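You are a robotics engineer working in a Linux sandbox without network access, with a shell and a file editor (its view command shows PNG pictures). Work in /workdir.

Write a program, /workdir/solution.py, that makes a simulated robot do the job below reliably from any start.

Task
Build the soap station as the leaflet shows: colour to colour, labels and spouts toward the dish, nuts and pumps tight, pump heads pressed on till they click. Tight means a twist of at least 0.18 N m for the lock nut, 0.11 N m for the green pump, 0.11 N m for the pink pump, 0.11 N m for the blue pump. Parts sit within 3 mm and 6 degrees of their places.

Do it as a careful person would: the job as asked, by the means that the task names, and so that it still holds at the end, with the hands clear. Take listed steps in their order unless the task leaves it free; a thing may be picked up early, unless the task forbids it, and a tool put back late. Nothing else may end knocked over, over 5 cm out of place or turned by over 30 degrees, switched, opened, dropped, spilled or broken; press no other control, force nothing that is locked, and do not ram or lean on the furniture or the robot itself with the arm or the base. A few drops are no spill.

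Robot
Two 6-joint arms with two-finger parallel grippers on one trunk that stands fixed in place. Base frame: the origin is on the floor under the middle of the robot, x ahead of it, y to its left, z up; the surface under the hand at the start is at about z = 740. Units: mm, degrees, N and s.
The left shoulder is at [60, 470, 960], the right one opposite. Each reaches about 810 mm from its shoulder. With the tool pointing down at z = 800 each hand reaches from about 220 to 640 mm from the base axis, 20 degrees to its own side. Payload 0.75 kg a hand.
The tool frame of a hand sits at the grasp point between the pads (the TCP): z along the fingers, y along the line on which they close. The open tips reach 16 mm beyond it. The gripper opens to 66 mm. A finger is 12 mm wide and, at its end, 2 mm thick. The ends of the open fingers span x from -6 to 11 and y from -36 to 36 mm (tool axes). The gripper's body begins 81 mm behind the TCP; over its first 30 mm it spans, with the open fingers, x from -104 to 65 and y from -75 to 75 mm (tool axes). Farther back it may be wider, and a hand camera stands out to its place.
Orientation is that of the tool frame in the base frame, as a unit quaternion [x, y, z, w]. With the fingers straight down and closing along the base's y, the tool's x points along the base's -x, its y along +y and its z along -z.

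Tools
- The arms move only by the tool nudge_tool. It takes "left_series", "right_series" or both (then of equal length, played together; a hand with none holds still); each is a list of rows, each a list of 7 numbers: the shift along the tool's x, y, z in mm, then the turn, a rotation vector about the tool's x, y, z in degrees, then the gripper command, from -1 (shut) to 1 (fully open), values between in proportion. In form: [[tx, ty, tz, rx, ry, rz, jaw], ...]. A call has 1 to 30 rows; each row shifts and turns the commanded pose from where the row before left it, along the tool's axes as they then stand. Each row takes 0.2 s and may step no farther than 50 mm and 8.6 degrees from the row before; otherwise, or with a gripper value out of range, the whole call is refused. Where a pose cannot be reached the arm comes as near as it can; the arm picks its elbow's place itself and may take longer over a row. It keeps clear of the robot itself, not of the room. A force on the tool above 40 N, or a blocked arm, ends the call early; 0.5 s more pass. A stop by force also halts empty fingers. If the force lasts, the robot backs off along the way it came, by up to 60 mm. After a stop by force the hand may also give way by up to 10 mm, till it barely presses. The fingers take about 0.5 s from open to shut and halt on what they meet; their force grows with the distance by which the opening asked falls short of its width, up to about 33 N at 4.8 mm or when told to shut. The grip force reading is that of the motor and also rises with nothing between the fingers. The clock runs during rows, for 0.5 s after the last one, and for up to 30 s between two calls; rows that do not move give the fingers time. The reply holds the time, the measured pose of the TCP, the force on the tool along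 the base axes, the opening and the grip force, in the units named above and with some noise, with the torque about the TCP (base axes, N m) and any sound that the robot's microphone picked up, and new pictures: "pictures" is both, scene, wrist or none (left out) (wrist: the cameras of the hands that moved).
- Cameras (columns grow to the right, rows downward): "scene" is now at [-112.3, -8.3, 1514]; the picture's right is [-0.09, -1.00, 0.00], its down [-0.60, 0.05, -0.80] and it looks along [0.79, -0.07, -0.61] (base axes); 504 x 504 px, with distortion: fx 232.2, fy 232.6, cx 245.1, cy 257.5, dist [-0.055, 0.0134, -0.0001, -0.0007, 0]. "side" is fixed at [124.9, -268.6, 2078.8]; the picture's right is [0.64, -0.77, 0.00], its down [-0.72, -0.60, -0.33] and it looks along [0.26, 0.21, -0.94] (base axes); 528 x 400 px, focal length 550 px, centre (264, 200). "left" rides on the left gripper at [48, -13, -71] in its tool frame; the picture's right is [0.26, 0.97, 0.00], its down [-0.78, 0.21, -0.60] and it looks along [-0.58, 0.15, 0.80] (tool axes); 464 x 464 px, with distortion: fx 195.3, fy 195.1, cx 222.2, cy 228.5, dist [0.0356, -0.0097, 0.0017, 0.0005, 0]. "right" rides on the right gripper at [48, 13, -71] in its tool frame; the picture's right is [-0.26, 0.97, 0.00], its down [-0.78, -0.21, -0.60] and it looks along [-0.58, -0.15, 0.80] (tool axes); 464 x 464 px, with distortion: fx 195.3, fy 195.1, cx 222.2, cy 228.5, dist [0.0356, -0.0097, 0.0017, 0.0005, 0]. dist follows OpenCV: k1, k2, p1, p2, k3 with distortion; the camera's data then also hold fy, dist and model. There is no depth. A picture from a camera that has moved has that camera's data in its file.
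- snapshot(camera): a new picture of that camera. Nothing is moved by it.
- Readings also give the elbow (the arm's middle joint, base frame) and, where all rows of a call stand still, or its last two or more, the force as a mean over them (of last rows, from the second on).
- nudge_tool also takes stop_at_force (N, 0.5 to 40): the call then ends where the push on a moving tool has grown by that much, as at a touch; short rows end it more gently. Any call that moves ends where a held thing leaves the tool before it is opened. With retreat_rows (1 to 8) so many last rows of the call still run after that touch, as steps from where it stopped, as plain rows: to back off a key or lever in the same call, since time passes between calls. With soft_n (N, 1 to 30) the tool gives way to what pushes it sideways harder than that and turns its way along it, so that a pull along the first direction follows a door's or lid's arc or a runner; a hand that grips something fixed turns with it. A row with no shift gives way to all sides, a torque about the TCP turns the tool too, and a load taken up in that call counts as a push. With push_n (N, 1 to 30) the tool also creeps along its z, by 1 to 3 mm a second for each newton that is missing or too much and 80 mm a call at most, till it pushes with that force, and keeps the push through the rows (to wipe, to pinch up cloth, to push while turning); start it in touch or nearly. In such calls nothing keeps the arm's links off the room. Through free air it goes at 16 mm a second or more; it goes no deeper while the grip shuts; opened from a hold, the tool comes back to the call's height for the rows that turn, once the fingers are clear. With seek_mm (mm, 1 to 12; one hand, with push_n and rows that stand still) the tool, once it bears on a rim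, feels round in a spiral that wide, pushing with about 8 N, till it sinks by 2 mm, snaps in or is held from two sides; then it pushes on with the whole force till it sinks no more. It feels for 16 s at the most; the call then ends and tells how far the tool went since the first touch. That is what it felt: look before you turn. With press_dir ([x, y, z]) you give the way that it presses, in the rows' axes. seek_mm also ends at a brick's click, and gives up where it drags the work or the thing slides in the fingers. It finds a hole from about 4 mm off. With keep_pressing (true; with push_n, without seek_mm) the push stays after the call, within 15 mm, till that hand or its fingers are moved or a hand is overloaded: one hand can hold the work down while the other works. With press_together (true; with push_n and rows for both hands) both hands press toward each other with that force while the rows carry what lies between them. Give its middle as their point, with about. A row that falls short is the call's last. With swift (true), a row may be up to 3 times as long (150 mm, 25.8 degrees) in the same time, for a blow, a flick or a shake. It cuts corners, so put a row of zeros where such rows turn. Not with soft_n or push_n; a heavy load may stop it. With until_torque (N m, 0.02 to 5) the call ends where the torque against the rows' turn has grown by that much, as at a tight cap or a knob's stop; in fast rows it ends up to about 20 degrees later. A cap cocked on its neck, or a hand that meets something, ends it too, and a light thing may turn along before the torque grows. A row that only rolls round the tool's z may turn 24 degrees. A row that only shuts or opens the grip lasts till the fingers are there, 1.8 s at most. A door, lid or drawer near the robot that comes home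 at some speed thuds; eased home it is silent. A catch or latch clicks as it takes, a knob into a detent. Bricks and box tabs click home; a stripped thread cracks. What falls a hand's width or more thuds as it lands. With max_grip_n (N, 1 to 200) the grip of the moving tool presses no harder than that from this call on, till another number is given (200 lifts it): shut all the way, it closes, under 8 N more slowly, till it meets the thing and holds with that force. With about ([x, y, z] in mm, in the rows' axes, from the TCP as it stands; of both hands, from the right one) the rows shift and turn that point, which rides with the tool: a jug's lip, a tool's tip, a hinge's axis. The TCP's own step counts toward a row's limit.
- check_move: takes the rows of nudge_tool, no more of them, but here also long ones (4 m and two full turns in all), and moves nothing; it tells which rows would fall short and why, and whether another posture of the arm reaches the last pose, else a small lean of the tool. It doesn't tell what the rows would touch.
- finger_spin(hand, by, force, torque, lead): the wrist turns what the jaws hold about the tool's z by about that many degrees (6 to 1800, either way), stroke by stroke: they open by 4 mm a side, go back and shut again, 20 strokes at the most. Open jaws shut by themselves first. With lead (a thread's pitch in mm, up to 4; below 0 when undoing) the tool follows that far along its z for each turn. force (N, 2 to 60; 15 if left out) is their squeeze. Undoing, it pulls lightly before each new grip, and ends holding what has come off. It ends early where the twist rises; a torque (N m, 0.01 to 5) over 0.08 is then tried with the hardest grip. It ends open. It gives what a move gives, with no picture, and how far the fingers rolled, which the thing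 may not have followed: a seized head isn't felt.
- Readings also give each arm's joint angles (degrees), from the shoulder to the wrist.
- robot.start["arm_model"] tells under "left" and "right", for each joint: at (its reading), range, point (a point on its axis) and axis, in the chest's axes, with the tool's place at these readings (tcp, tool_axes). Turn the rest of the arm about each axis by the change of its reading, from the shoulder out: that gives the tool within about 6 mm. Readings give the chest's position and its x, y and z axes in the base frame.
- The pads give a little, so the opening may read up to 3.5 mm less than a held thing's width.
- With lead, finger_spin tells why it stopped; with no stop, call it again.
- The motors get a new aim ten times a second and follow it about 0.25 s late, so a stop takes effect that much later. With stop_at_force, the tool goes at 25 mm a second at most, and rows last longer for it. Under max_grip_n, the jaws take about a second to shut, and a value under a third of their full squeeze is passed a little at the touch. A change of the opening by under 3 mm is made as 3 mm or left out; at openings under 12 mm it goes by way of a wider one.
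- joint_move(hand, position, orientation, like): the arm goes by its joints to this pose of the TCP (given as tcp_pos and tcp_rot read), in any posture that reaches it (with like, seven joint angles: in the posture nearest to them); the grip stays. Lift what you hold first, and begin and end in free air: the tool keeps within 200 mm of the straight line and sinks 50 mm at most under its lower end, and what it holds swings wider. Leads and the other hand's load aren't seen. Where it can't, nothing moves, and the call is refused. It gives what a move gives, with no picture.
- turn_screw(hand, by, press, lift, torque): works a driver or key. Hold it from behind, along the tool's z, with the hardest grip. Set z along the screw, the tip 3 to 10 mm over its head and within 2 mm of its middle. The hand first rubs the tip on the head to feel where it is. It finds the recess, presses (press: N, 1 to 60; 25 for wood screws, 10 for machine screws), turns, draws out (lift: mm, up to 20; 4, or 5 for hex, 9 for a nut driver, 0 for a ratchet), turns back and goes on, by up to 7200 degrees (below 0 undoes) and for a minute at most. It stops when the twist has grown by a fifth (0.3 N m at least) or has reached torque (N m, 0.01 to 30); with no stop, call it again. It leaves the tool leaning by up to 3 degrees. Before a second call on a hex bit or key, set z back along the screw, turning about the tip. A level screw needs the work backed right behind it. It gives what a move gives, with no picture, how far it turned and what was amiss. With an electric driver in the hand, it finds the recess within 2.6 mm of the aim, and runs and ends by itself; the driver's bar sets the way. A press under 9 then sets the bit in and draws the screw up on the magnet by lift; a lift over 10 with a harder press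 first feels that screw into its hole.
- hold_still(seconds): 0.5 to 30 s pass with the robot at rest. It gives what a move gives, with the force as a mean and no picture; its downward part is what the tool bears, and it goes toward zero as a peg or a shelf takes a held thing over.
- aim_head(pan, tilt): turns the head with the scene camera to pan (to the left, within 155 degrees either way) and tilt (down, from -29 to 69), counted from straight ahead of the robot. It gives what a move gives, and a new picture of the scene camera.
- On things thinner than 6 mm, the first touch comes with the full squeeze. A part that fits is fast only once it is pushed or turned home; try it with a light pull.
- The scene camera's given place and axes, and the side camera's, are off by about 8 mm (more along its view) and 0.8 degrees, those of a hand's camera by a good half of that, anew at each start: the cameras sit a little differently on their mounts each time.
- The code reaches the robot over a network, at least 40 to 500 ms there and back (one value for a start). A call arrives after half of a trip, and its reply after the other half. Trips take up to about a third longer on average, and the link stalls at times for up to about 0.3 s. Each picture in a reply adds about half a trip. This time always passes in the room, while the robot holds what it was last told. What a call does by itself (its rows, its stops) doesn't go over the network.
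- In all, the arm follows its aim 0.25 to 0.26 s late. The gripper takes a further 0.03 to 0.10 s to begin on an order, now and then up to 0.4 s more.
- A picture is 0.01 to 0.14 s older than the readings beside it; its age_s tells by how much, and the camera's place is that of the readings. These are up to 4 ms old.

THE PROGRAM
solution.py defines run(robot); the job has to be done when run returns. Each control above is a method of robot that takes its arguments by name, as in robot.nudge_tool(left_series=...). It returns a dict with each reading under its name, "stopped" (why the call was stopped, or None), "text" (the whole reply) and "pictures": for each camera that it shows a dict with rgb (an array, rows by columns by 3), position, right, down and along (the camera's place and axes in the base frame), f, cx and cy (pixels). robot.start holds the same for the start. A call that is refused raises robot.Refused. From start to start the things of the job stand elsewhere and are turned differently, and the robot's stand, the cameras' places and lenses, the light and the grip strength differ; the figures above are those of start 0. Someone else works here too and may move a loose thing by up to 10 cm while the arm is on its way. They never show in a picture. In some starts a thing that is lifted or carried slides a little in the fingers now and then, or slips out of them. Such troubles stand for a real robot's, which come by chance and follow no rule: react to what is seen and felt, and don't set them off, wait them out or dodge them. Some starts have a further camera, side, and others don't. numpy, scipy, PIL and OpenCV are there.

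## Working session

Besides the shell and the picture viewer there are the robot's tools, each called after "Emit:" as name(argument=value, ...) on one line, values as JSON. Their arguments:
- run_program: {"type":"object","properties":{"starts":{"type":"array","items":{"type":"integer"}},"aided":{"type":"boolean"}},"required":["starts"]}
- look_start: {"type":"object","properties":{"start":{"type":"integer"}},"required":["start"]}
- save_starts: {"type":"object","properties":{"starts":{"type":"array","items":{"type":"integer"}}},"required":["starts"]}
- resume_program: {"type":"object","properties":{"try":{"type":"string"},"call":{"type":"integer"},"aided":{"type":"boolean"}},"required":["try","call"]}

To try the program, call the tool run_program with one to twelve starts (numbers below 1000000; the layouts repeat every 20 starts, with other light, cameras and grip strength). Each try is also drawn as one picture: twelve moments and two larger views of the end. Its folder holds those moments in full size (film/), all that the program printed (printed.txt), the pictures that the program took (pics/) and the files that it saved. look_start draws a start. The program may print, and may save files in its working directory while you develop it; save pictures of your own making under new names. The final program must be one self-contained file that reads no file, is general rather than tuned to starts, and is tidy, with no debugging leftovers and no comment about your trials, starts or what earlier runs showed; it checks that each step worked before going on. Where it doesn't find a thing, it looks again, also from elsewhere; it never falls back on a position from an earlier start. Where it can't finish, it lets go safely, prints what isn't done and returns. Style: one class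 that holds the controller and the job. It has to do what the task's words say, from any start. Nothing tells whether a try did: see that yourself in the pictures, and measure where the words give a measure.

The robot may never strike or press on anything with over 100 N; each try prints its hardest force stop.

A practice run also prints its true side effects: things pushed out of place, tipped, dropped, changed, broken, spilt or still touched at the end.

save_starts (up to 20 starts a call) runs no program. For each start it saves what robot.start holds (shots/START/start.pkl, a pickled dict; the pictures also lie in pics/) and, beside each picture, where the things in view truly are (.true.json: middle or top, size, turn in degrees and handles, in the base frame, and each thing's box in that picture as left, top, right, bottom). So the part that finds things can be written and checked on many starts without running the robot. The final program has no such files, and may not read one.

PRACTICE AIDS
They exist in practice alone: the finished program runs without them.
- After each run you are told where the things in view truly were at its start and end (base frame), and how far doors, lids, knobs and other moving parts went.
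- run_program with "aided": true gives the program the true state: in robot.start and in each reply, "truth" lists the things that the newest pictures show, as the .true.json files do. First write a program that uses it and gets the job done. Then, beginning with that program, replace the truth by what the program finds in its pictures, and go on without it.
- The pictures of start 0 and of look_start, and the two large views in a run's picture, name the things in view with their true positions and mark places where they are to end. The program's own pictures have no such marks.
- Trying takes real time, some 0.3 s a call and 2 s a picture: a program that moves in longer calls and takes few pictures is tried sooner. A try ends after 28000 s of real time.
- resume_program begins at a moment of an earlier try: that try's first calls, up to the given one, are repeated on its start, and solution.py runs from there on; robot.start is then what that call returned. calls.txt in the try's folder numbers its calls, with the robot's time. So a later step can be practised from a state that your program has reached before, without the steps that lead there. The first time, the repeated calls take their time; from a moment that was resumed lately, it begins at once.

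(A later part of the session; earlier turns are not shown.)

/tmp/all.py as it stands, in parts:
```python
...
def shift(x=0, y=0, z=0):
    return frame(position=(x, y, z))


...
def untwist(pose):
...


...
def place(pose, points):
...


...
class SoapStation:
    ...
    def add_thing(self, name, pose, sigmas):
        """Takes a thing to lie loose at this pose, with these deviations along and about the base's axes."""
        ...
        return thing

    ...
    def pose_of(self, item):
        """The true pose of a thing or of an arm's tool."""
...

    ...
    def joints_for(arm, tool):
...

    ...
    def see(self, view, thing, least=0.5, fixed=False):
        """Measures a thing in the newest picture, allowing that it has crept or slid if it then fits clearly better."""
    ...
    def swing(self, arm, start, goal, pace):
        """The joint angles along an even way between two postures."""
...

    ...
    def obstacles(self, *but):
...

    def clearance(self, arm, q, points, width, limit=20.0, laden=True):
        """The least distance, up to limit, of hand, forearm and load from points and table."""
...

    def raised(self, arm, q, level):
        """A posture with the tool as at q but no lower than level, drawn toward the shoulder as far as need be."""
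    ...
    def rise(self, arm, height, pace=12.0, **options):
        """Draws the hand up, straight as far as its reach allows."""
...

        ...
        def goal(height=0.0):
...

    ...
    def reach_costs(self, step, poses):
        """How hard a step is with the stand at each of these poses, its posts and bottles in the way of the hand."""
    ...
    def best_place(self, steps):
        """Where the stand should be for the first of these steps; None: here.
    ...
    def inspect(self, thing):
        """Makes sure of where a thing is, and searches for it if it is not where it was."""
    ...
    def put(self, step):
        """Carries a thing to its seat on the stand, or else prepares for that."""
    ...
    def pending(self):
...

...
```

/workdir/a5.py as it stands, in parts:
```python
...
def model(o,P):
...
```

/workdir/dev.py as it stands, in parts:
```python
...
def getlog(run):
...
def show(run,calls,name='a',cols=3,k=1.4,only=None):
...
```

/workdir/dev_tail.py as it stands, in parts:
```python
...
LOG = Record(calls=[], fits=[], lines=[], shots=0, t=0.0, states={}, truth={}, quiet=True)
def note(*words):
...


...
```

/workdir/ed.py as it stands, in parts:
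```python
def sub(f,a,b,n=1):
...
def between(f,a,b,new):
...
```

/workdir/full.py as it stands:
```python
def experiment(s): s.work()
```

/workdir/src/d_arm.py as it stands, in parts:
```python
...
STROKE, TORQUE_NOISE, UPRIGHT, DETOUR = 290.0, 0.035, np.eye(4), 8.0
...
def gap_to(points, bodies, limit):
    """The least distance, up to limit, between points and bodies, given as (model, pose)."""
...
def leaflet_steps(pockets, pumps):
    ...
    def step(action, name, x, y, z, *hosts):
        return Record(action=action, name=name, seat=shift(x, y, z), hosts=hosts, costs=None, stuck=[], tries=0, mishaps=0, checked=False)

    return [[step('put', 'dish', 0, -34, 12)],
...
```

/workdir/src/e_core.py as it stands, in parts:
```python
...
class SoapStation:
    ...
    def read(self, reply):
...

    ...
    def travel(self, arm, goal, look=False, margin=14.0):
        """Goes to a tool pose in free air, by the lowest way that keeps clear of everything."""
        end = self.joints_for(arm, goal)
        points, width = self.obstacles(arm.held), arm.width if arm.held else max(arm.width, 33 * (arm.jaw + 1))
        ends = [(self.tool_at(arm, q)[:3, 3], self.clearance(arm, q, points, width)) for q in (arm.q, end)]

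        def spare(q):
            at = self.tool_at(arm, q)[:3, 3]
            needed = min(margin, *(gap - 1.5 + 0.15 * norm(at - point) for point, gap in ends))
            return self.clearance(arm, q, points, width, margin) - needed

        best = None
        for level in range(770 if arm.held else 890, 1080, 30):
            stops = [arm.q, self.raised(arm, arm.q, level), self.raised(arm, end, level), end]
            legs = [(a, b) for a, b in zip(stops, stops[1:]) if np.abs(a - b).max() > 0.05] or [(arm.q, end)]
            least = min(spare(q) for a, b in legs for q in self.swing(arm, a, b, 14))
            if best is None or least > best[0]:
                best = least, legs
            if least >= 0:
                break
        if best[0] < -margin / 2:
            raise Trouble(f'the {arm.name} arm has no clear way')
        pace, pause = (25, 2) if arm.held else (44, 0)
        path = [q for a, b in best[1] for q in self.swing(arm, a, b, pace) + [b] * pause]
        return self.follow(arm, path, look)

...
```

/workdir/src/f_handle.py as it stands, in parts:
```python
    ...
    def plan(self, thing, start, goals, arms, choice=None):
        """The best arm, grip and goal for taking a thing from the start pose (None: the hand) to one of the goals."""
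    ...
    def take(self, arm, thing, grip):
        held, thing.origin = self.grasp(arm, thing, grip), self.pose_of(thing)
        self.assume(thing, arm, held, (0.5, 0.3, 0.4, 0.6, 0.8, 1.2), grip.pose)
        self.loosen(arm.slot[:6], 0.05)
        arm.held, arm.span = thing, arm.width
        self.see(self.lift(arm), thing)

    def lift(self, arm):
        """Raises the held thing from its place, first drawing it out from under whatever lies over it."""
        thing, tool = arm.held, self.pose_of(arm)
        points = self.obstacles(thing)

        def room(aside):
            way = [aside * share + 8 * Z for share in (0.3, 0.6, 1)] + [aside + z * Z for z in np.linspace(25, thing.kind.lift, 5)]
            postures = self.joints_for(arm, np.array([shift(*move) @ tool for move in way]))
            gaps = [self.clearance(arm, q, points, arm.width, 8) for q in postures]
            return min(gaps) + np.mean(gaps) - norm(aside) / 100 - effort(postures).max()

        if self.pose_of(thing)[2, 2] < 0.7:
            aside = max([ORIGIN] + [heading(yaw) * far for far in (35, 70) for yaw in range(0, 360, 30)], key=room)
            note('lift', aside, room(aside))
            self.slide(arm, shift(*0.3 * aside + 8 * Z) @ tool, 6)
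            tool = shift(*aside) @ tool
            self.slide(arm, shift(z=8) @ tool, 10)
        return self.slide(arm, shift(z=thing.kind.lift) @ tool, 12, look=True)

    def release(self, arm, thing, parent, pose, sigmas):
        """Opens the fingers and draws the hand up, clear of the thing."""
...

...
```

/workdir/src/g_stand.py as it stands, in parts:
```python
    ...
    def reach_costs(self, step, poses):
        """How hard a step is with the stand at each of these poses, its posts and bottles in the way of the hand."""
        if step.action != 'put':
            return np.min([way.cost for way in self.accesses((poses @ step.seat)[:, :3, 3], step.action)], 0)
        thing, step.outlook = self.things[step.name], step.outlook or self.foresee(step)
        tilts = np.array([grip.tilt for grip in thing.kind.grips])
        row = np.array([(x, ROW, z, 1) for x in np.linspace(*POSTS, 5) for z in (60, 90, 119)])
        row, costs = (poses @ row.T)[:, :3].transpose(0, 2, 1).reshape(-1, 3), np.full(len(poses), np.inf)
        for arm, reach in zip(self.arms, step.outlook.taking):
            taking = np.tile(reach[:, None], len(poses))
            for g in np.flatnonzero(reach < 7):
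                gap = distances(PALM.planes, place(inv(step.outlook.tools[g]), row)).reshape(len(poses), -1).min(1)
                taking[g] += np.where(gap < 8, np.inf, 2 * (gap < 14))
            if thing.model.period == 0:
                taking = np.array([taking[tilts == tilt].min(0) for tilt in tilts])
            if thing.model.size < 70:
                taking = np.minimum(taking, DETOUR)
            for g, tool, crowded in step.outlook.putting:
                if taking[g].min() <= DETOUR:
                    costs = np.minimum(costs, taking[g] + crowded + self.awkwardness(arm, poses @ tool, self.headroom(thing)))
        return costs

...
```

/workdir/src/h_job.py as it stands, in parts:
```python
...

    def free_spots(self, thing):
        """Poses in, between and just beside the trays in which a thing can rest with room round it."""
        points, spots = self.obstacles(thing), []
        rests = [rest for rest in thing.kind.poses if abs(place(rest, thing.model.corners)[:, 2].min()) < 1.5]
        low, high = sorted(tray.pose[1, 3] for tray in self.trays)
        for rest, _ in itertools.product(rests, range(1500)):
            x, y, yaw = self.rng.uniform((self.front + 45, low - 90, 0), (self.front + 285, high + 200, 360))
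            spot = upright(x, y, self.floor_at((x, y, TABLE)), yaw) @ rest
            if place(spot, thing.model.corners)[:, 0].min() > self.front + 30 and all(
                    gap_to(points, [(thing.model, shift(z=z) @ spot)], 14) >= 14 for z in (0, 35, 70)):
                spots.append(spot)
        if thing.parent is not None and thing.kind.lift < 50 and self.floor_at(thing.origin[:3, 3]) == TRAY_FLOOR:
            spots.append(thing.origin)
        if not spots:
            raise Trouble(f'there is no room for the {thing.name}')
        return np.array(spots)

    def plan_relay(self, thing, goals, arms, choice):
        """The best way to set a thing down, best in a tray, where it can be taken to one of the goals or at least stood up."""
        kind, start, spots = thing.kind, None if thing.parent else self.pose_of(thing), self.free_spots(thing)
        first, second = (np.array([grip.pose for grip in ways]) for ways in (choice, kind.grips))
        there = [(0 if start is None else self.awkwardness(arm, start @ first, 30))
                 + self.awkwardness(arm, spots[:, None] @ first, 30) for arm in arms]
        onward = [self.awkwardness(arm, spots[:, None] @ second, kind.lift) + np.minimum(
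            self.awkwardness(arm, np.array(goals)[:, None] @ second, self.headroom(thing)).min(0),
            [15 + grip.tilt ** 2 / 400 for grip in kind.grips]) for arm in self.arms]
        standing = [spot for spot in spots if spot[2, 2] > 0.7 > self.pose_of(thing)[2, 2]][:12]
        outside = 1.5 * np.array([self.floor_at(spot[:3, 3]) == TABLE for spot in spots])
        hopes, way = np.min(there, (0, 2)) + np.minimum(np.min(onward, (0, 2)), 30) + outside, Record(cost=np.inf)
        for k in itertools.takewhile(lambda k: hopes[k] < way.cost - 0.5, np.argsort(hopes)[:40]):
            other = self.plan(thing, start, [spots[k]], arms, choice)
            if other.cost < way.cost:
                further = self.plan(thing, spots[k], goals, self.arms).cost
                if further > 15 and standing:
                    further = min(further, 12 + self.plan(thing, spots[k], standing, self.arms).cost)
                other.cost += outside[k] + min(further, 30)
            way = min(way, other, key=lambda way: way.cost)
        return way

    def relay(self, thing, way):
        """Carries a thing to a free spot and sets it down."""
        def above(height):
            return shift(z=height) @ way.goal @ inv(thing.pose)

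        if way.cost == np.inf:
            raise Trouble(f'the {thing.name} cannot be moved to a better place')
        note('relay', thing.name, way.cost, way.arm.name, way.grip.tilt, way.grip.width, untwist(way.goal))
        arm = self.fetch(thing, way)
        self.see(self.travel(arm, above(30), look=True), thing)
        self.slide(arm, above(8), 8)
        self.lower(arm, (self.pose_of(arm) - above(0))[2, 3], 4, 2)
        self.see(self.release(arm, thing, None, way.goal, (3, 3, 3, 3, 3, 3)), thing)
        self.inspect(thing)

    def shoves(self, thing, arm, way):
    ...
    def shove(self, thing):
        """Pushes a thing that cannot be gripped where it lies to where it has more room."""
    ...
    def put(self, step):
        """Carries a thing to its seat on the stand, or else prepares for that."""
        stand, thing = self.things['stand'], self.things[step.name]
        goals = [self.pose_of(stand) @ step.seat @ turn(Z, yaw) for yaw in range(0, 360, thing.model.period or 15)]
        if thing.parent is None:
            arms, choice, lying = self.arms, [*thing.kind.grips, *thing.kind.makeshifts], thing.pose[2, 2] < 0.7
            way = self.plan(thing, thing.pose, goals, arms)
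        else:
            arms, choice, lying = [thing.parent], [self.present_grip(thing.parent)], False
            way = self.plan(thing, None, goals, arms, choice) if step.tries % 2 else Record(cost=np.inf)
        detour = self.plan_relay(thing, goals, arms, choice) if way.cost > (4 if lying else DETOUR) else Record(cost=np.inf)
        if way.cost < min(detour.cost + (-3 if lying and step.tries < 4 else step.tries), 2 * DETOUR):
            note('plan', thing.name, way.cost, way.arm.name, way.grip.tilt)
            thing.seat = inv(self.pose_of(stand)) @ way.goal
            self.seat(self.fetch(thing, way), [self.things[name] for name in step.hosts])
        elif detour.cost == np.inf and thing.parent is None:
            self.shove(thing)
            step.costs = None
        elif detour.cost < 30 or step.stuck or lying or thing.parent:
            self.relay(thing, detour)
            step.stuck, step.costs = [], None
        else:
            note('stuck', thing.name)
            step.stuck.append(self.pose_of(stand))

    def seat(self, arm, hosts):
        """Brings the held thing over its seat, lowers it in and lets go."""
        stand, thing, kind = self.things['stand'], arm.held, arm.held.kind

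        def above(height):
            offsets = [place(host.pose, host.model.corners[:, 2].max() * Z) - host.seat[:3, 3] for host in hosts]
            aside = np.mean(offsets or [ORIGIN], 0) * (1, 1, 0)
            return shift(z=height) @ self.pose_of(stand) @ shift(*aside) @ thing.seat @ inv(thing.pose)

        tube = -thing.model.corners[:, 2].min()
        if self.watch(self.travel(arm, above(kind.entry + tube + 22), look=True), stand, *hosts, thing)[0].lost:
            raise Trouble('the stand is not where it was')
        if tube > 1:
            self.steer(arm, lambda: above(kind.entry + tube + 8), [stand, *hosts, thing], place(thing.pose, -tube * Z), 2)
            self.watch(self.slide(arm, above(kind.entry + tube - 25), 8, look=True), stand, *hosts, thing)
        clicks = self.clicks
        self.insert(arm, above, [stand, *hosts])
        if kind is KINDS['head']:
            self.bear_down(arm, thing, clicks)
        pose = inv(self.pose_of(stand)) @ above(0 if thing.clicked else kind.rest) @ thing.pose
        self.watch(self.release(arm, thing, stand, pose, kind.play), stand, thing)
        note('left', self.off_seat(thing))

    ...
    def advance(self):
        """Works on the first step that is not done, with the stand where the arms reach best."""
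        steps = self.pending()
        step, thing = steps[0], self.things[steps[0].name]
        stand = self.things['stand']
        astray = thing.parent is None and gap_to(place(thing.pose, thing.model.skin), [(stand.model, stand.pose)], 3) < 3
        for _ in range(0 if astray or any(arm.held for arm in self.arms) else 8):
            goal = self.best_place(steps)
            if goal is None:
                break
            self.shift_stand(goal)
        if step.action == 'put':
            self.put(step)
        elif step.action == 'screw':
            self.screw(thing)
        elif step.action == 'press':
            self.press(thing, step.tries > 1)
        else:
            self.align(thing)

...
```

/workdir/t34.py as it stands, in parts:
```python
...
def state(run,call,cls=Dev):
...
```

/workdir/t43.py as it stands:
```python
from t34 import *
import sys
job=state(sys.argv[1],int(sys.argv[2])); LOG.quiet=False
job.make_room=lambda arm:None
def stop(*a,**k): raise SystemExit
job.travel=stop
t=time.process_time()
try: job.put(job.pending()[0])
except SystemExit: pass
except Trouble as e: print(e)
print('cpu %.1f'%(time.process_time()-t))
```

```bash
cd /workdir && cat > t45.py <<'E'
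from t34 import *
job=state('037_start228',493); LOG.quiet=False
job.make_room=lambda arm:None
orig=job.travel
def tv(arm,goal,**k):
    end=job.joints_for(arm,goal); print('travel',arm.name,arm.q.round(),end.round(),goal[:3,3].round(), goal[:3,2].round(2))
    pts=job.obstacles(arm.held)
    for level in range(890,1080,30):
        stops=[arm.q, job.raised(arm,arm.q,level), job.raised(arm,end,level), end]
        print(level,[round(min(job.clearance(arm,q,pts,arm.width,14) for q in job.swing(arm,a,b,14)),1) for a,b in zip(stops,stops[1:])], job.clearance(arm,end,pts,arm.width,14))
    raise SystemExit
job.travel=tv
job.put(job.pending()[0])
E
python t45.py | tail -22; for r in runs/*start{208,188,168,128,108}; do echo $r; python tr.py $(basename $r) 0 9999 s | grep -E "drag|plan (nut|bar)|relay" | cut -c1-130 | tail -12; done 2>/dev/null | tail -50
```

```text
  0    0.0 shove? 0 60 -10.270916960728046 [ 0.68  0.32 -0.66]
  0    0.0 shove? 20 51 -8.65906122046271 [ 0.71  0.26 -0.66]
  0    0.0 shove? 40 33 -1.8125591238284162 [ 0.73  0.2  -0.66]
  0    0.0 shove? 60 24 -0.8573858622853816 [ 0.05  0.57 -0.82]
  0    0.0 shove? 80 21 0.6833360560346327 [ 0.1   0.56 -0.82]
  0    0.0 shove? 100 21 0.4552951947958084 [-0.1   0.56 -0.82]
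  0    0.0 shove? 120 24 -1.3019578085023502 [-0.05  0.57 -0.82]
  0    0.0 shove? 140 30 -2.8776254143591444 [-0.28  0.61 -0.74]
  0    0.0 shove? 340 36 -4.191285437420126 [ 0.75  0.07 -0.66]
travel right [55. 53. 46. -8. 80.  6.] [ 57.  46.  87. -80.  26. 112.] [417. -27. 835.] [ 0.68  0.32 -0.66]
890 [14, np.float64(9.6), np.float64(3.9)] 12.516115389621268
920 [14, 14, np.float64(3.1)] 12.516115389621268
950 [14, 14, np.float64(2.4)] 12.516115389621268
980 [14, 14, np.float64(2.4)] 12.516115389621268
1010 [14, 14, np.float64(1.9)] 12.516115389621268
1040 [14, 14, np.float64(1.0)] 12.516115389621268
1070 [14, 14, np.float64(0.5)] 12.516115389621268
181 drag left 40 59.7 [21.6 35] 15 [530 97.4 739.9 -0.1 -0.1 10.5] [534.5 120.6 740 0 0 42.9] [471.5 134.9 740 0 0 90]
195 drag left -10 59.7 [-26.3 35] 32 [529 120.2 740 0 0.1 32.4] [471.5 134.9 740 0 0 90] [471.5 134.9 740 0 0 90]
212 drag left 20 59.7 [3.4 35] 14 [542 114.1 740.1 -0.1 -0.1 72.9] [471.5 134.9 740 0 0 90] [471.5 134.9 740 0 0 90]
378 relay blue bottle 0.3 left 0 [602.1 423 744 0 0 155.9]
runs/036_start208
389 relay blue bottle 40.6 left -110 43.7 [583.9 528.8 761.9 -81.7 60.3 81.7]
409 relay blue bottle 30.5 left 0 42.8 [624.2 431.8 765.9 51.4 79 -51.4]
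417 relay blue bottle 31.9 left 110 22 [654.1 412.9 765.9 71.5 67.8 -71.5]
435 relay blue bottle 32.8 left -110 22 [548.1 577.5 761.9 -112.8 26.2 112.8]
446 relay blue bottle 32.6 left -100 22 [535 546.1 761.9 -108 32.9 108]
471 relay blue bottle 2.8 left 50 22 [618.7 380.9 744 0 0 52.6]
runs/028_start188
30 drag left 40 40 [100 41.4] 28 [597.1 108.7 740 0 0 123.9] [534 88 740 0 0 76.7] [526 26.4 740 0 0 0]
49 drag left 40 40 [100 41.4] 7 [546.6 94.3 740.2 -0.1 -0.1 88.4] [534 88 740 0 0 76.7] [526 26.4 740 0 0 0]
65 drag right 40 59.7 [-118.4 35] 22 [541.5 90.8 740.1 0 0 81.5] [561 88 740 0 0 29.1] [526 26.4 740 0 0 0]
86 drag left 30 40 [-100 40] 25 [565.3 116.5 740 0 0 54.2] [526 26.4 740 0 0 0] [526 26.4 740 0 0 0]
179 drag left 30 40 [-100 40] 30 [533 67.9 739.9 0 0.1 21.2] [534 118 740 0 0 84] [471 125.4 740 0 0 90]
200 drag left 30 40 [-100 40] 13 [537.6 111.1 740.1 -0.1 0 72.8] [471 125.4 740 0 0 90] [471 125.4 740 0 0 90]
292 plan bar 5.3 right -40
320 plan nut 1 3.4 right 40
349 drag left 0 43.7 [56.5 34.3] 5 [489.6 118.5 740 0 0 82.3] [471 134.4 740 0 0 90] [471 134.4 740 0 0 90]
364 relay nut 2 7.6 right 30 [472.6 -120.2 744 0 0 -46.2]
383 plan nut 2 6.1 left 50
runs/027_start168
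194 drag left 20 59.7 35 False [593.9 125.9 740.2 0 0 125.8] [488.8 81 740 0 0 -90]
210 relay dish 6.4 right 40 [464 43.2 740 0 0 92.8]
224 relay dish 33 right 20 [554.1 -108.6 744 0 0 -4.6]
240 drag left 30 11.1 46 False [586.2 131.4 740.2 0 0 126.5] [543.8 26.9 740 0 0 0]
257 drag left 30 11.1 46 False [583.7 133.9 740.1 -0.1 -0.1 126.4] [543.8 26.9 740 0 0 0]
273 drag left 30 11.1 9 True [546.6 85.5 740 -0.1 -0.1 21.6] [543.8 26.9 740 0 0 0]
292 drag left 30 11.1 9 True [550.5 83.2 740 0 0 21.6] [543.8 26.9 740 0 0 0]
367 drag left 30 11.1 39 True [549.3 22.5 740 -0.1 0 2.5] [488.8 126 740 0 0 90]
384 drag left 30 11.1 39 True [547.7 22.7 740 0 0 2.9] [488.8 126 740 0 0 90]
401 drag left 30 11.1 39 True [545.5 26.1 740 0 0 2.7] [488.8 126 740 0 0 90]
419 drag left 30 11.1 39 True [543.7 28.1 740 0 0 2.9] [488.8 126 740 0 0 90]
437 drag left 30 11.1 39 True [541.6 30.2 740 0 0 3] [488.8 126 740 0 0 90]
runs/025_start128
77 drag left 30 11.1 20 of 20 [480.6 68.2 740 0 0 -90.7] [489.2 77.5 740 0 0 -90]
96 drag left 30 11.1 20 of 20 [478.6 71.1 740 0 0 -90.4] [489.2 77.5 740 0 0 -90]
118 drag left 30 11.1 2 of 2 [476 75.4 740 0 0 -92.1] [489.2 77.5 740 0 0 -90]
136 drag left 30 11.1 19 of 41 [488.4 78.9 740 0 0 -90.5] [544.2 14.5 740 0 0 0]
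151 drag left 20 59.7 26 of 26 [545.6 93.6 740.1 0.1 -0.1 -59.5] [544.2 14.5 740 0 0 0]
171 drag left 30 11.1 2 of 2 [539.1 3.9 740.1 0 0 0.5] [544.2 14.5 740 0 0 0]
192 drag left 30 11.1 1 of 1 [540.5 10.2 740.1 0 0 -2.1] [544.2 14.5 740 0 0 0]
211 drag left 30 11.1 1 of 1 [540.4 10.6 740.1 0 0 -2.1] [544.2 14.5 740 0 0 0]
236 drag left 20 59.7 27 of 41 [540.5 10.7 740.1 0 0 -2.1] [489.2 77.5 740 0 0 -90]
254 drag left 20 59.7 12 of 12 [557.7 97.4 740.4 0 0.1 -56] [489.2 77.5 740 0 0 -90]
270 drag left 30 11.1 1 of 1 [490.3 76 740.1 0 0 -86.2] [489.2 77.5 740 0 0 -90]
434 drag left 20 43.7 6 of 61 [487.2 75.8 739.9 0.1 -0.1 -87.3] [506.2 77.5 740 0 0 90]
runs/024_start108
```

```bash
cd /workdir && python tr.py 037_start231 640 700 v | grep -v "fit " | cut -c1-170 | head -60; cat t44.py; grep -n "def show" -A25 dev.py
```

```text
642 stroke 1 left left [-0.6 0.1 4.1] [0.3 -0.7 -2 0 -0.3 -0.3] 28.3
643 roll 140.20 torque 0.13 28.30
645 roll -143.90 torque -0.08 43.30
650 stroke 2 left left [-0.8 0.2 1.7] [0.5 -0.2 -1.4 0.1 0.5 0] 28.9
651 roll -70.40 torque 0.15 28.90
652 STOPPED nudge_tool stopped in row 8 (left hand): the torque grew by the amount asked; the commanded pose is now the measured one
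653 roll 4.20 torque 0.04 28.70
654 roll 5.40 torque 0.43 28.70
654 twist blue pump 0.28
656 ===== screw blue pump
656 truth blue pump [56.4 36.2 109 179]
656 relay green pump 7.7 left 90 15 [455.6 572.3 755 -66.7 70.9 66.7]
667 gripped green pump 13.5 of 15 [1.4 0.6 0.5 -0.1 -0.8 0.4]
667 lift [17.5 30.3 0] 2.8
677 ===== put green pump
677 truth green pump [345.7 267.2 67 111]
677 plan green pump 2.5 left 50
684 gripped green pump 28.7 of 30 [0.1 -0.3 -1.5 0.2 -0.2 0.1]
684 lift [0 0 0] 14.1
697 hover [-0.4 -1.5 23 -0.1 0.2 -0.1]
698 sunk [-0.9 1.5 17.6 0.3 0.4 -0.2]
699 sunk [-0.2 0.7 13.6 -0.3 0.2 -0.4]
700 sunk [0.4 -0.2 13.5 -1.1 -0.2 -0.2]
from dev import *
import sys
for run in sys.argv[1:]:
    L=getlog(run); last={}
    for i,(n,a,r) in enumerate(L.calls):
        if not isinstance(r,dict): print(run,i+1,'refused',r[:100]); continue
        if r.get('stopped') and 'passed its limit' in r['stopped']:
            h='left' if 'left_series' in a else 'right'; print(run,i+1,'FORCE',h,np.round(r[h+'_tcp_pos']),r[h+'_grip_width'])
        for t in r.get('truth',[]) if r['pictures'] else ():
            if 'tray' in t['name']:
                c=np.array(t['centre'][:2]); p=last.get(t['name'])
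                if p is not None and norm(c-p[0])>6: print(run,t['name'][:4],'moved',p[1],'..',i+1,c-p[0],t['yaw'])
                last[t['name']]=(c,i+1) if p is None or norm(c-p[0])>6 else (p[0],i+1)
59:def show(run,calls,name='a',cols=3,k=1.4,only=None):
60-    L=getlog(run); ims=[]
61-    calls=[next(k for k in range(c,c+50) if isinstance(L.calls[k-1][2],dict) and L.calls[k-1][2]['pictures']) for c in calls]
62-    for c in calls:
63-        F=[f for f in L.fits if f['call']==c]
64-        if not F:
65-            cam=list(L.calls[c-1][2]['pictures'])[0]; ims.append(cv2.resize(picture(L,c,cam)['rgb'].copy(),(int(464*k),)*2)); continue
66-        v=fitview(L,F[-1]); im=cv2.resize(v.rgb.clip(0,255).astype('uint8'),None,fx=k,fy=k,interpolation=cv2.INTER_CUBIC)
67-        for f in {f['name']:f for f in F}.values():
68-            if f['name']=='fingers' or only is not None and f['name'] not in only: continue
69-            s=project_edges(v,model_of(f['name']),f['pose'],others(f,f['name']))
70-            if s is None: continue
71-            o,pl=find_edges(v,s,2)
72-            for (u,w),a,b in zip(s.uv,o,pl): cv2.circle(im,(int((u+.5)*k),int((w+.5)*k)),1 if k>1.3 else 0,((0,255,255) if f['good'] else (255,255,0)) if b>.2 and abs(a)<1 else (255,0,0),-1)
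73-        cv2.drawContours(im,cv2.findContours(cv2.resize((v.covered>.5).astype('uint8'),im.shape[:2]),0,1)[0],-1,(160,120,0),1)
74-        ims.append(cv2.resize(im,(int(464*k),)*2))
75-    sheet(name,ims,cols,1,True,calls)
76-
77-exec(compile(open('/workdir/dev_tail.py').read(),'dev_tail.py','exec'))
78-def offline(run,cls=None):
79-    L=getlog(run); job=(cls or Dev)(Record(start=L.start)); return L,job
80-def views_of(L,job,first=0,last=9999):
81-    for i,(n,a,r) in enumerate(L.calls):
82-        if not isinstance(r,dict) or not first<=i+1<=last or 'time_s' not in r: continue
83-        job.read(r)
84-        for arm in job.arms:
```

```bash
cd /workdir && cat > t45.py <<'E'
from dev import *
L=getlog('037_start231')
for i in range(655,678):
    n,a,r=L.calls[i]
    tr={t['name']:t for t in r.get('truth',[])} if r['pictures'] else {}
    print(i+1,len(a.get('left_series',[])),np.round(r['left_tcp_pos']),r['left_grip_width'],np.round(r['left_force']),[(k[:7],np.round(v['centre']).astype(int).tolist(),round(v['yaw'])) for k,v in tr.items() if k in('bottle tray','green pump')])
show('037_start231',[657,662,670,671,672,674],cols=3,k=1.0)
E
python t45.py
```

```text
656 6 [505. 184. 927.] 42.8 [-0. -1. -4.] [('green p', [564, 360, 759], 124)]
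657 14 [602. 381. 870.] 34.8 [ 2. -1.  4.] [('green p', [564, 360, 759], 124)]
658 5 [600. 384. 842.] 34.8 [ 2. -1.  4.] []
659 2 [597. 386. 839.] 34.8 [-4. -1.  2.] [('green p', [564, 360, 759], 124)]
660 2 [600. 385. 839.] 34.8 [ 9. -3. -3.] []
661 2 [600. 385. 841.] 34.8 [18. -4. -2.] [('green p', [564, 360, 759], 124)]
662 2 [598. 386. 841.] 21.7 [ 1. -0. -4.] []
663 8 [601. 385. 772.] 21.7 [ 3. -2.  4.] []
664 2 [597. 386. 771.] 21.7 [-4.  0.  3.] [('green p', [559, 360, 758], 130)]
665 2 [596. 387. 769.] 21.7 [18. -2. -5.] []
666 2 [594. 385. 769.] 21.7 [11. -2. -4.] [('green p', [556, 360, 758], 130)]
667 2 [593. 385. 770.] 13.5 [10. -1.  0.] []
668 5 [598. 392. 777.] 13.5 [-15.   2.   2.] []
669 5 [610. 414. 777.] 13.5 [-16.   1.   2.] []
670 10 [612. 416. 864.] 13.3 [14. -1. -4.] [('green p', [581, 395, 828], -168)]
671 21 [456. 606. 799.] 13.3 [2. 2. 6.] [('green p', [456, 566, 769], -122)]
672 11 [453. 602. 765.] 13.3 [-8. -5.  3.] []
673 6 [453. 602. 759.] 13.3 [-4. -4.  9.] []
674 2 [453. 602. 759.] 25.3 [-0. -0.  0.] []
675 6 [452. 602. 798.] 25.3 [ 8.  3. -6.] [('green p', [452, 552, 755], 170)]
676 15 [544. 530. 932.] 65.4 [-17.  -0.  -2.] [('green p', [452, 552, 755], 170)]
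677 20 [416. 494. 931.] 65.4 [10. -2. -1.] [('green p', [452, 552, 755], 170)]
678 19 [452. 588. 812.] 50.4 [ 1. -0.  4.] [('green p', [452, 552, 755], 170)]
```

View /workdir/v/a.png

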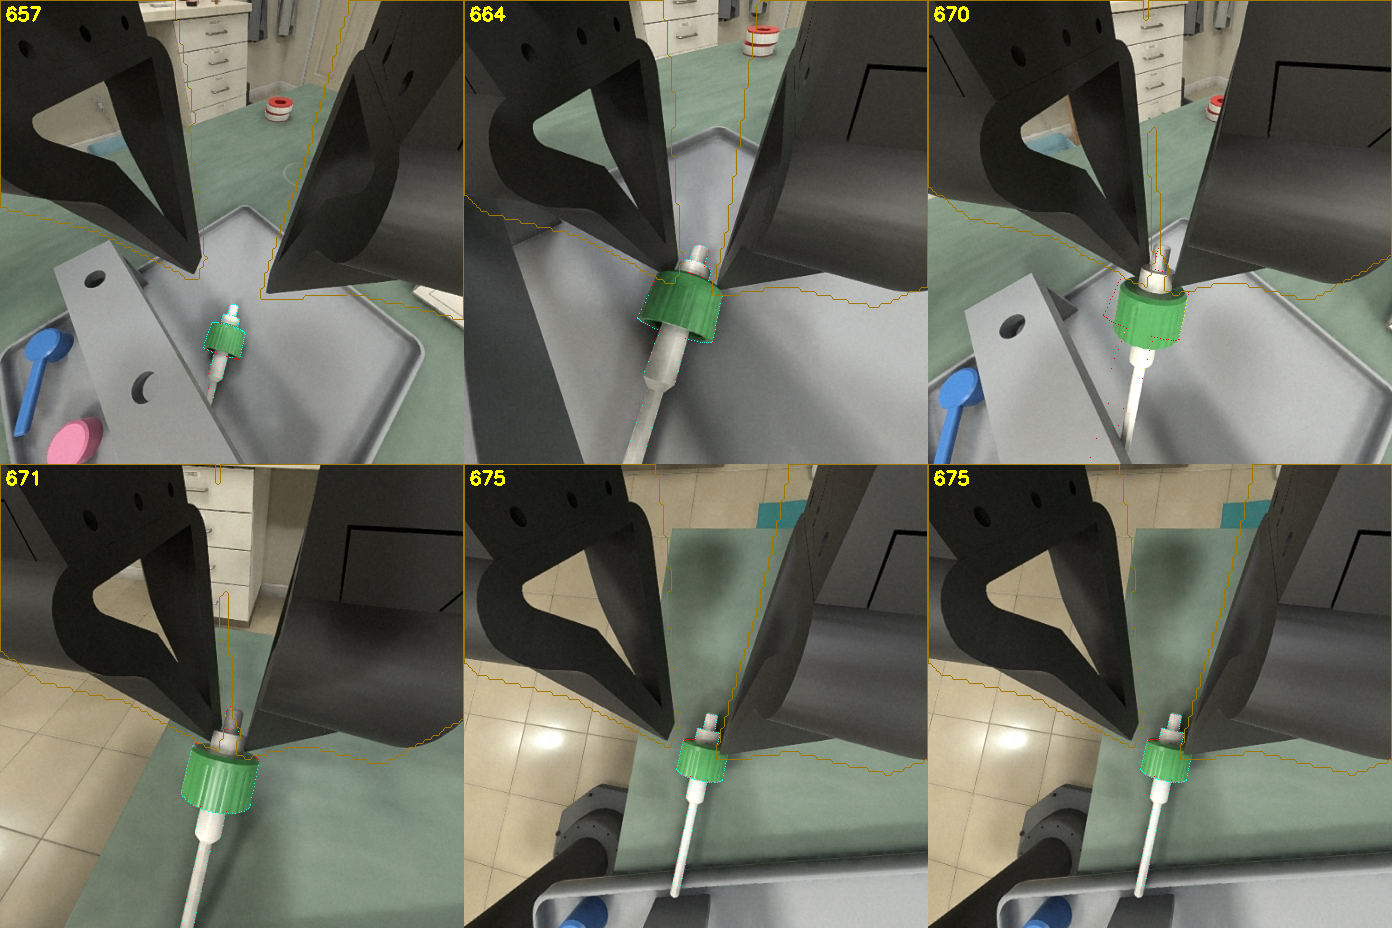

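```bash
cd /workdir && cp -r src src_037 && cat > e1.py <<'E'
from ed import *
sub('h_job.py',"""                further = self.plan(thing, spots[k], goals, self.arms).cost
""","""                further = max(self.plan(thing, shift(y=y) @ spots[k], goals, self.arms).cost for y in (-4, 4))
""")
sub('h_job.py',"""        self.see(self.release(arm, thing, None, way.goal, (3, 3, 3, 3, 3, 3)), thing)
        self.inspect(thing)
""","""        view = self.release(arm, thing, None, way.goal, np.ones(6))
        self.see(view, self.add_thing(thing.name, way.goal, (3, 3, 0.7, 0.7, 0.7, 5)))
        self.inspect(thing)
""")
between('h_job.py',"        elif detour.cost == np.inf and thing.parent is None:","    def seat(self","""            return
        if detour.cost < (np.inf if step.stuck or lying else 30) or thing.parent:
            self.relay(thing, detour)
            step.stuck = []
        elif detour.cost == np.inf and (step.stuck or lying or self.gap_to_stand(thing) > 90):
            self.shove(thing)
        else:
            note('stuck', thing.name)
            step.stuck.append(self.pose_of(stand))
        step.costs, step.detour = None, step.detour + DETOUR

""")
sub('h_job.py',"""        stand = self.things['stand']
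        astray = thing.parent is None and gap_to(place(thing.pose, thing.model.skin), [(stand.model, stand.pose)], 3) < 3
""","""        astray = thing.parent is None and self.gap_to_stand(thing) < 3
""")
sub('h_job.py',"""    def free_spots(self, thing):""","""    def gap_to_stand(self, thing):
        stand = self.things['stand']
        return gap_to(place(self.pose_of(thing), thing.model.skin), [(stand.model, stand.pose)], 100)

    def free_spots(self, thing):""")
sub('g_stand.py',"np.minimum(taking, DETOUR)","np.minimum(taking, step.detour)")
sub('g_stand.py',"if taking[g].min() <= DETOUR:","if taking[g].min() <= step.detour:")
sub('d_arm.py',"""        return Record(action=action, name=name, seat=shift(x, y, z), hosts=hosts, costs=None, stuck=[], tries=0, mishaps=0, checked=False)
""","""        return Record(action=action, name=name, seat=shift(x, y, z), hosts=hosts, costs=None, detour=DETOUR, stuck=[],
                      tries=0, mishaps=0, checked=False)
""")
sub('f_handle.py',"gaps = [self.clearance(arm, q, points, arm.width, 8) for q in postures]","gaps = [self.clearance(arm, q, points, arm.width, 14) for q in postures]")
sub('f_handle.py',"for far in (35, 70) for yaw in range(0, 360, 30)]","for far in (30, 50, 75) for yaw in range(0, 360, 20)]")
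sub('f_handle.py',"""        self.see(self.lift(arm), thing)
""","""        if not self.see(self.lift(arm), thing).good:
            self.see(self.rise(arm, 40, look=True), thing)
""")
E
python e1.py; cat dev_tail.py | sed -n 1,80p; cat x12.py; sed -n '/def put/,/def seat/p' src/h_job.py
```

```text
# ======================================================================== development harness
import pickle, time, traceback, base64, zlib
np.set_printoptions(precision=2, suppress=True, linewidth=200)
NAMES = {'soap station stand': 'stand', 'drip dish': 'dish', 'drip grid': 'grid', 'lock bar': 'bar', 'pump bottle tray': 'left tray',
         'soap stand tray': 'right tray', 'soap station leaflet': 'leaflet', 'lock nut': 'nut'}
for _c in COLOURS:
    NAMES.update({_c + ' pump bottle': _c + ' bottle', _c + ' pump': _c + ' pump', _c + ' pump head': _c + ' head'})
LOG = Record(calls=[], fits=[], lines=[], shots=0, t=0.0, states={}, truth={}, quiet=True)


def note(*words):
    LOG.lines.append('%3d %6.1f ' % (len(LOG.calls), LOG.t) + ' '.join(str(w) for w in words))
    if not LOG.quiet:
        print(LOG.lines[-1])


class Logged:
    def __init__(self, robot):
        self.robot, self.Refused, self.start = robot, robot.Refused, robot.start
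        LOG.start = {k: v for k, v in robot.start.items()}

    def __getattr__(self, name):
        if name == 'truth': raise AttributeError(name)
        def call(**args):
            try:
                r = getattr(self.robot, name)(**args)
            except self.Refused as e:
                LOG.calls.append((name, args, str(e))); note('REFUSED', name, e); raise
            light = {k: v for k, v in r.items() if k != 'pictures'}
            light['pictures'] = {c: {**{k: v for k, v in p.items() if k != 'rgb'}, 'sum': int(np.asarray(p['rgb']).sum())} for c, p in r.get('pictures', {}).items()}
            LOG.calls.append((name, args, light)); LOG.t = r.get('time_s', LOG.t)
            if r.get('pictures') and r.get('truth'): self.truth = {i: t for i, t in enumerate(r['truth'])}
            if r.get('stopped'): note('STOPPED', name, r['stopped'])
            known = ('time_s', 'left_', 'right_', 'head pan', 'chest', 'head pan', 'left joints', 'right joints', 'truth', 'text', 'pictures', 'stopped', 'stops so far')
            extra = {k: v for k, v in r.items() if not k.startswith(known)}
            if extra: note(name, extra)
            return r
        return call


def true_pose(t):
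    name = NAMES.get(t['name'], '')
    pose = upright(*t['centre'][:2], t['foot_top_z'][0], t['yaw'])
    if name.endswith('pump'): pose = pose @ shift(z=70)
    if name.endswith('head'): pose = pose @ shift(y=21.5)
    if name.endswith('tray'): pose = pose @ turn(Z, 90)
    return pose




class Dev(SoapStation):
    def match(self, view, model, pose, dependence, behind=(), doubt=0.0, starts=1):
        fit = super().match(view, model, pose, dependence, behind, doubt, starts)
        fit.name = next((n for n, t in self.things.items() if t.model is model and np.allclose(self.pose_of(t), pose)), 'fingers')
        fit.view, fit.expected, fit.wide = view, inv(self.pose_of(view.arm) @ view.arm.mount) @ pose, np.ndim(doubt) > 0 and np.abs(doubt).max() > 0
        return fit

    def absorb(self, fit, least):
        super().absorb(fit, least); view = fit.view
        LOG.fits.append(dict(call=len(LOG.calls), name=fit.name, arm=view.arm.name, expected=fit.expected, pose=fit.pose, good=fit.good, cov=fit.cov,
                             width=view.arm.width, mount=view.arm.mount, cam=self.pose_of(view.arm) @ view.arm.mount, q=view.arm.q, share=fit.share,
                             world={n: self.pose_of(t) for n, t in self.things.items()}))
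        if fit.count or fit.share: note('   fit', fit.name, ({4: 'FAR', 1: 'SLID', 0.1: 'ok crept'}.get(getattr(fit, 'slid', 0), 'ok ')) if fit.good else 'BAD', 'share %.2f n %d off %.1f' % (fit.share, fit.count, fit.off), fit.away.round(1))
        return fit

    def follow(self, arm, path, look=False, push=None, **options):
        q0, aim0 = arm.q, arm.aim
        view = super().follow(arm, path, look, push, **options)
        if getattr(LOG, 'moves', False): note('      want', path[-1] - q0, 'err', arm.q - path[-1], 'tcp', (self.tool_at(arm, arm.q) - self.tool_at(arm, path[-1]))[:3, 3].round(1))
        return view

    def checkpoint(self, label):
        state = {k: v for k, v in vars(self).items() if k not in ('robot', 'views', 'reply')}
        for t in self.things.values(): t.model = t.kind = None
        LOG.states[len(LOG.calls)] = pickle.dumps(state)
        self.relink()
        note('=====', label)
class Enough(Exception): pass
def experiment(s):
    first=s.pending()[0]; first.tries=0; first.costs=None; check=s.checkpoint
    def checkpoint(label):
        check(label)
        if s.done(first): raise Enough()
    s.__class__.checkpoint=lambda self,label,f=Dev.checkpoint: (f(self,label), (_ for _ in ()).throw(Enough()) if self.done(first) else None)
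    try: s.assemble()
    except Enough: note('enough')
    except Trouble as t: note('GAVE UP',t)
    def put(self, step):
        """Carries a thing to its seat on the stand, or else prepares for that."""
        stand, thing = self.things['stand'], self.things[step.name]
        goals = [self.pose_of(stand) @ step.seat @ turn(Z, yaw) for yaw in range(0, 360, thing.model.period or 15)]
        if thing.parent is None:
            arms, choice, lying = self.arms, [*thing.kind.grips, *thing.kind.makeshifts], thing.pose[2, 2] < 0.7
            way = self.plan(thing, thing.pose, goals, arms)
        else:
            arms, choice, lying = [thing.parent], [self.present_grip(thing.parent)], False
            way = self.plan(thing, None, goals, arms, choice) if step.tries % 2 else Record(cost=np.inf)
        detour = self.plan_relay(thing, goals, arms, choice) if way.cost > (4 if lying else DETOUR) else Record(cost=np.inf)
        if way.cost < min(detour.cost + (-3 if lying and step.tries < 4 else step.tries), 2 * DETOUR):
            note('plan', thing.name, way.cost, way.arm.name, way.grip.tilt)
            thing.seat = inv(self.pose_of(stand)) @ way.goal
            self.seat(self.fetch(thing, way), [self.things[name] for name in step.hosts])
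            return
        if detour.cost < (np.inf if step.stuck or lying else 30) or thing.parent:
            self.relay(thing, detour)
            step.stuck = []
        elif detour.cost == np.inf and (step.stuck or lying or self.gap_to_stand(thing) > 90):
            self.shove(thing)
        else:
            note('stuck', thing.name)
            step.stuck.append(self.pose_of(stand))
        step.costs, step.detour = None, step.detour + DETOUR

    def seat(self, arm, hosts):
```

```bash
cd /workdir && sed -n 80,140p dev_tail.py; cat build.py
```

```text
        note('=====', label)
        if hasattr(self.robot, 'truth'):
            T = self.robot.truth; st = next((true_pose(t) for t in T.values() if NAMES.get(t['name'], '') == 'stand'), None)
            for t in T.values():
                if st is not None and label.split(' ', 1)[-1].rstrip(' 12') == NAMES.get(t['name'], ''): note('  truth', t['name'], untwist(inv(st) @ true_pose(t)).round(1)[[0, 1, 2, 5]])

    def restore(self, blob):
        vars(self).update(pickle.loads(blob))
        for t in self.things.values(): vars(t).setdefault('slips', [])
        for p in self.panels:
            for t in p:
                if not hasattr(t, 'mishaps'): t.mishaps, t.tries, t.costs = 0, t.tries // 2, None
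        self.relink()

    def relink(self):
        for n, t in self.things.items(): t.model, t.kind = model_of(n), kind_of(n)


def run(robot):
    t0 = time.process_time()
    if STATE:
        job = Dev.__new__(Dev); job.robot, job.views = Logged(robot), []; LOG.calls += [('', {}, '')] * BASE
        job.restore(zlib.decompress(base64.b64decode(STATE))); job.read(robot.start)
    else:
        job = Dev(Logged(robot))
    try:
        experiment(job)
    except Exception:
        note(traceback.format_exc()[-500:]); print(traceback.format_exc()[-150:])
    note('cpu %.0f' % (time.process_time() - t0))
    if LOG.quiet:
        pickle.dump(vars(LOG), open('log.pkl', 'wb')); open('trace.txt', 'w').write('\n'.join(LOG.lines) + '\n')
    return job
"""build.py final | build.py EXP.py [RUN CALL]"""
import sys,glob,pickle,zlib,base64
src='\n\n'.join(open(f).read() if not open(f).read().startswith('    ') else '\0'+open(f).read() for f in sorted(glob.glob('/workdir/src/[a-z]_*.py'))).replace('\n\n\0','\n')
if sys.argv[1]!='final':
    state=''
    if len(sys.argv)>2:
        state=base64.b64encode(zlib.compress(pickle.load(open(f'runs/{sys.argv[2]}/log.pkl','rb'))['states'][int(sys.argv[3])])).decode()
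    src+=open('/workdir/dev_tail.py').read()+'\n\nSTATE = %r\nBASE = %d\n\n'%(state,int(sys.argv[3]) if state else 0)+open(sys.argv[1]).read()
if sys.argv[1]=='final':
    import re
    src=''.join(l for l in src.splitlines(True) if not re.match(r'\s*(note\(|self\.checkpoint\()',l))
compile(src,'solution.py','exec'); open('/workdir/solution.py','w').write(src); print(len(src.split('\n')),'lines')
```

```bash
cd /workdir && cat > e1.py <<'E'
from ed import *
sub('e_core.py',"            return self.clearance(arm, q, points, width, margin) - needed\n","            return (self.clearance(arm, q, points, width, margin) - needed) / max(needed - 2, 7)\n")
sub('e_core.py',"        if best[0] < -margin / 2:","        if best[0] < -1:")
E
python e1.py; sed -i "s/^        self.relink()\n\n    def relink/X/" dev_tail.py; python - <<'E'
s=open('/workdir/dev_tail.py').read()
s=s.replace("t.tries // 2, None\n","t.tries // 2, None\n                vars(t).setdefault('detour', DETOUR)\n")
open('/workdir/dev_tail.py','w').write(s)
E
python build.py full.py; for c in 461 477 493; do python t43.py 037_start228 $c | tail -3; done; python t43.py 037_start231 656 | tail -3
```

```text
2322 lines
  0    0.0 stuck nut 2
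cpu 13.5
  0    0.0 stuck nut 2
cpu 15.3
  0    0.0 stuck nut 2
cpu 16.2
  0    0.0 relay green pump 7.720318338904745 left 90 15 [455.6  572.28 755.   -66.71  70.89  66.71]
cpu 12.5
```

```bash
cd /workdir && cat > t45.py <<'E'
from t34 import *
job=state('037_start228',461); LOG.quiet=False
st=job.pending()[0]; stand=job.things['stand']
st.stuck.append(job.pose_of(stand)); st.costs=None; st.detour=16
g=job.best_place(job.pending()); print(untwist(stand.pose).round(), None if g is None else untwist(g).round())
print(job.reach_costs(st,g[None]), [ (s.action,s.name,job.reach_costs(s,g[None]).round(1)[0]) for s in job.pending()[:6]])
k=np.argsort(st.costs)[:8]
for i in k: print(untwist(job.places[i]).round()[[0,1,5]], st.costs[i].round(1))
E
python t45.py
```

```text
[472. 126. 740.  -0.   0.  91.] [470.  70. 740.   0.   0.  90.]
[10.23] [('put', 'nut 2', np.float64(10.2)), ('screw', 'nut 1', np.float64(1.6)), ('screw', 'nut 2', np.float64(0.0)), ('put', 'green pump', np.float64(1.1)), ('screw', 'green pump', np.float64(4.1)), ('put', 'pink pump', np.float64(0.8))]
[538.  70. 165.] 1.5
[538.  61. 165.] 1.5
[538.  52. 165.] 1.5
[556.  61. 165.] 1.5
[556.  52. 165.] 1.5
[525. 106. 180.] 1.5
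[525.  97. 180.] 1.5
[488.  70. -90.] 1.5
```

```bash
cd /workdir && python build.py x12.py 037_start228 461
```

```text
2331 lines
```

Emit:
resume_program(try="037_start228", call=461, aided=true)

```text
start 228: the program ran to its end; ended at 1296 s after 37 calls; force stops 0; side effects: none; picture: runs/038_start228/film.png
truly, at the start (base frame, mm): soap station stand middle [602.0, 104.0, 800.0], turned 124.0 degrees; drip dish middle [526.0, -100.0, 752.0], turned 0.0 degrees; drip grid middle [526.0, -175.0, 754.0], turned 0.0 degrees; lock bar middle [576.0, -247.0, 760.0], turned 0.0 degrees; green pump bottle middle [612.0, 301.0, 800.0], turned -90.0 degrees; pink pump bottle middle [612.0, 449.0, 800.0], turned -90.0 degrees; blue pump bottle middle [628.0, 367.0, 800.0], turned -157.0 degrees; lock nut middle [668.0, -108.0, 753.0], turned -26.0 degrees; lock nut middle [655.0, -189.0, 753.0], turned -76.0 degrees; green pump middle [540.0, 375.0, 802.0], turned -90.0 degrees; green pump head middle [467.0, 300.0, 753.0], turned -25.0 degrees; pink pump middle [540.0, 301.0, 802.0], turned -90.0 degrees; pink pump head middle [467.0, 374.0, 753.0], turned -25.0 degrees; blue pump middle [540.0, 449.0, 802.0], turned -90.0 degrees; blue pump head middle [467.0, 448.0, 753.0], turned -25.0 degrees; pump bottle tray middle [576.0, 375.0, 779.0], turned -90.0 degrees
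truly, at the end (base frame, mm): soap station stand middle [483.0, 75.0, 800.0], turned 93.0 degrees; drip dish middle [518.0, 76.0, 760.0], turned 93.0 degrees; drip grid middle [518.0, 76.0, 766.0], turned 93.0 degrees; lock bar middle [448.0, 72.0, 841.0], turned 93.0 degrees; green pump bottle middle [451.0, 16.0, 808.0], turned 93.0 degrees; pink pump bottle middle [448.0, 73.0, 808.0], turned 92.0 degrees; blue pump bottle middle [445.0, 130.0, 808.0], turned 92.0 degrees; lock nut middle [453.0, -33.0, 862.0], turned -36.0 degrees; lock nut middle [443.0, 179.0, 862.0], turned 2.0 degrees; green pump middle [540.0, 375.0, 802.0], turned -90.0 degrees; green pump head middle [467.0, 300.0, 753.0], turned -25.0 degrees; pink pump middle [540.0, 301.0, 802.0], turned -90.0 degrees; pink pump head middle [467.0, 374.0, 753.0], turned -25.0 degrees; blue pump middle [540.0, 449.0, 802.0], turned -90.0 degrees; blue pump head middle [467.0, 448.0, 753.0], turned -25.0 degrees; pump bottle tray middle [576.0, 375.0, 779.0], turned -90.0 degrees
```

```bash
cd /workdir && ls runs | tail -3 && python tr.py 038_start228 0 9999 s | grep -v "fit " | cut -c1-150
```

```text
037_start238
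037_start239
038_start228
461 drag left 0 43.7 [58.5 34.7] 10 [472 126.5 740.2 0 0 91.4] [470.4 70.4 740 0 0 90] [470.4 70.4 740 0 0 90]
480 plan nut 2 15.6 right 50
498 truth lock nut [-106.3 35.6 113 -129]
498 truth lock nut [106 34.5 113 -91]
498 cpu 34
```

```bash
cd /workdir && python build.py x12.py 037_start231 656
```

```text
2331 lines
```

Emit:
resume_program(try="037_start231", call=656, aided=true)

```text
start 231: the program ran to its end; ended at 1634 s after 53 calls; force stops 0; side effects: none; picture: runs/039_start231/film.png
truly, at the start (base frame, mm): soap station stand middle [572.0, 84.0, 800.0], turned -89.0 degrees; drip dish middle [526.0, -100.0, 752.0], turned 0.0 degrees; drip grid middle [539.0, -171.0, 754.0], turned -4.0 degrees; lock bar middle [576.0, -247.0, 760.0], turned 0.0 degrees; green pump bottle middle [612.0, 301.0, 800.0], turned -90.0 degrees; pink pump bottle middle [612.0, 449.0, 800.0], turned -90.0 degrees; blue pump bottle middle [639.0, 372.0, 800.0], turned 116.0 degrees; lock nut middle [646.0, -105.0, 753.0], turned -90.0 degrees; lock nut middle [646.0, -173.0, 753.0], turned -90.0 degrees; green pump middle [566.0, 357.0, 759.0], turned -124.0 degrees; green pump head middle [467.0, 300.0, 753.0], turned -25.0 degrees; pink pump middle [540.0, 301.0, 802.0], turned -90.0 degrees; pink pump head middle [467.0, 374.0, 753.0], turned -25.0 degrees; blue pump middle [540.0, 449.0, 802.0], turned -90.0 degrees; blue pump head middle [467.0, 448.0, 753.0], turned -25.0 degrees; pump bottle tray middle [576.0, 375.0, 779.0], turned -90.0 degrees
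truly, at the end (base frame, mm): soap station stand middle [502.0, 118.0, 800.0], turned 60.0 degrees; drip dish middle [532.0, 100.0, 760.0], turned 60.0 degrees; drip grid middle [532.0, 99.0, 766.0], turned 60.0 degrees; lock bar middle [473.0, 136.0, 841.0], turned 59.0 degrees; green pump bottle middle [443.0, 87.0, 808.0], turned 60.0 degrees; pink pump bottle middle [472.0, 135.0, 808.0], turned 58.0 degrees; blue pump bottle middle [501.0, 185.0, 808.0], turned 58.0 degrees; lock nut middle [526.0, 227.0, 855.0], turned 88.0 degrees; lock nut middle [419.0, 44.0, 855.0], turned -112.0 degrees; green pump middle [443.0, 87.0, 839.0], turned -167.0 degrees; green pump head middle [455.0, 305.0, 753.0], turned -25.0 degrees; pink pump middle [472.0, 135.0, 833.0], turned -121.0 degrees; pink pump head middle [455.0, 379.0, 753.0], turned -25.0 degrees; blue pump middle [501.0, 185.0, 833.0], turned -122.0 degrees; blue pump head middle [456.0, 453.0, 753.0], turned -25.0 degrees; soap stand tray middle [576.0, -175.0, 748.0], turned -90.0 degrees
```

```bash
cd /workdir && python build.py full.py && ls runs/037_start221 && cat runs/037_start221/printed.txt | head
```

```text
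2322 lines
calls.txt
film
film.png
log.pkl
pics
printed.txt
solution.py
trace.txt
The soap station is built.
```

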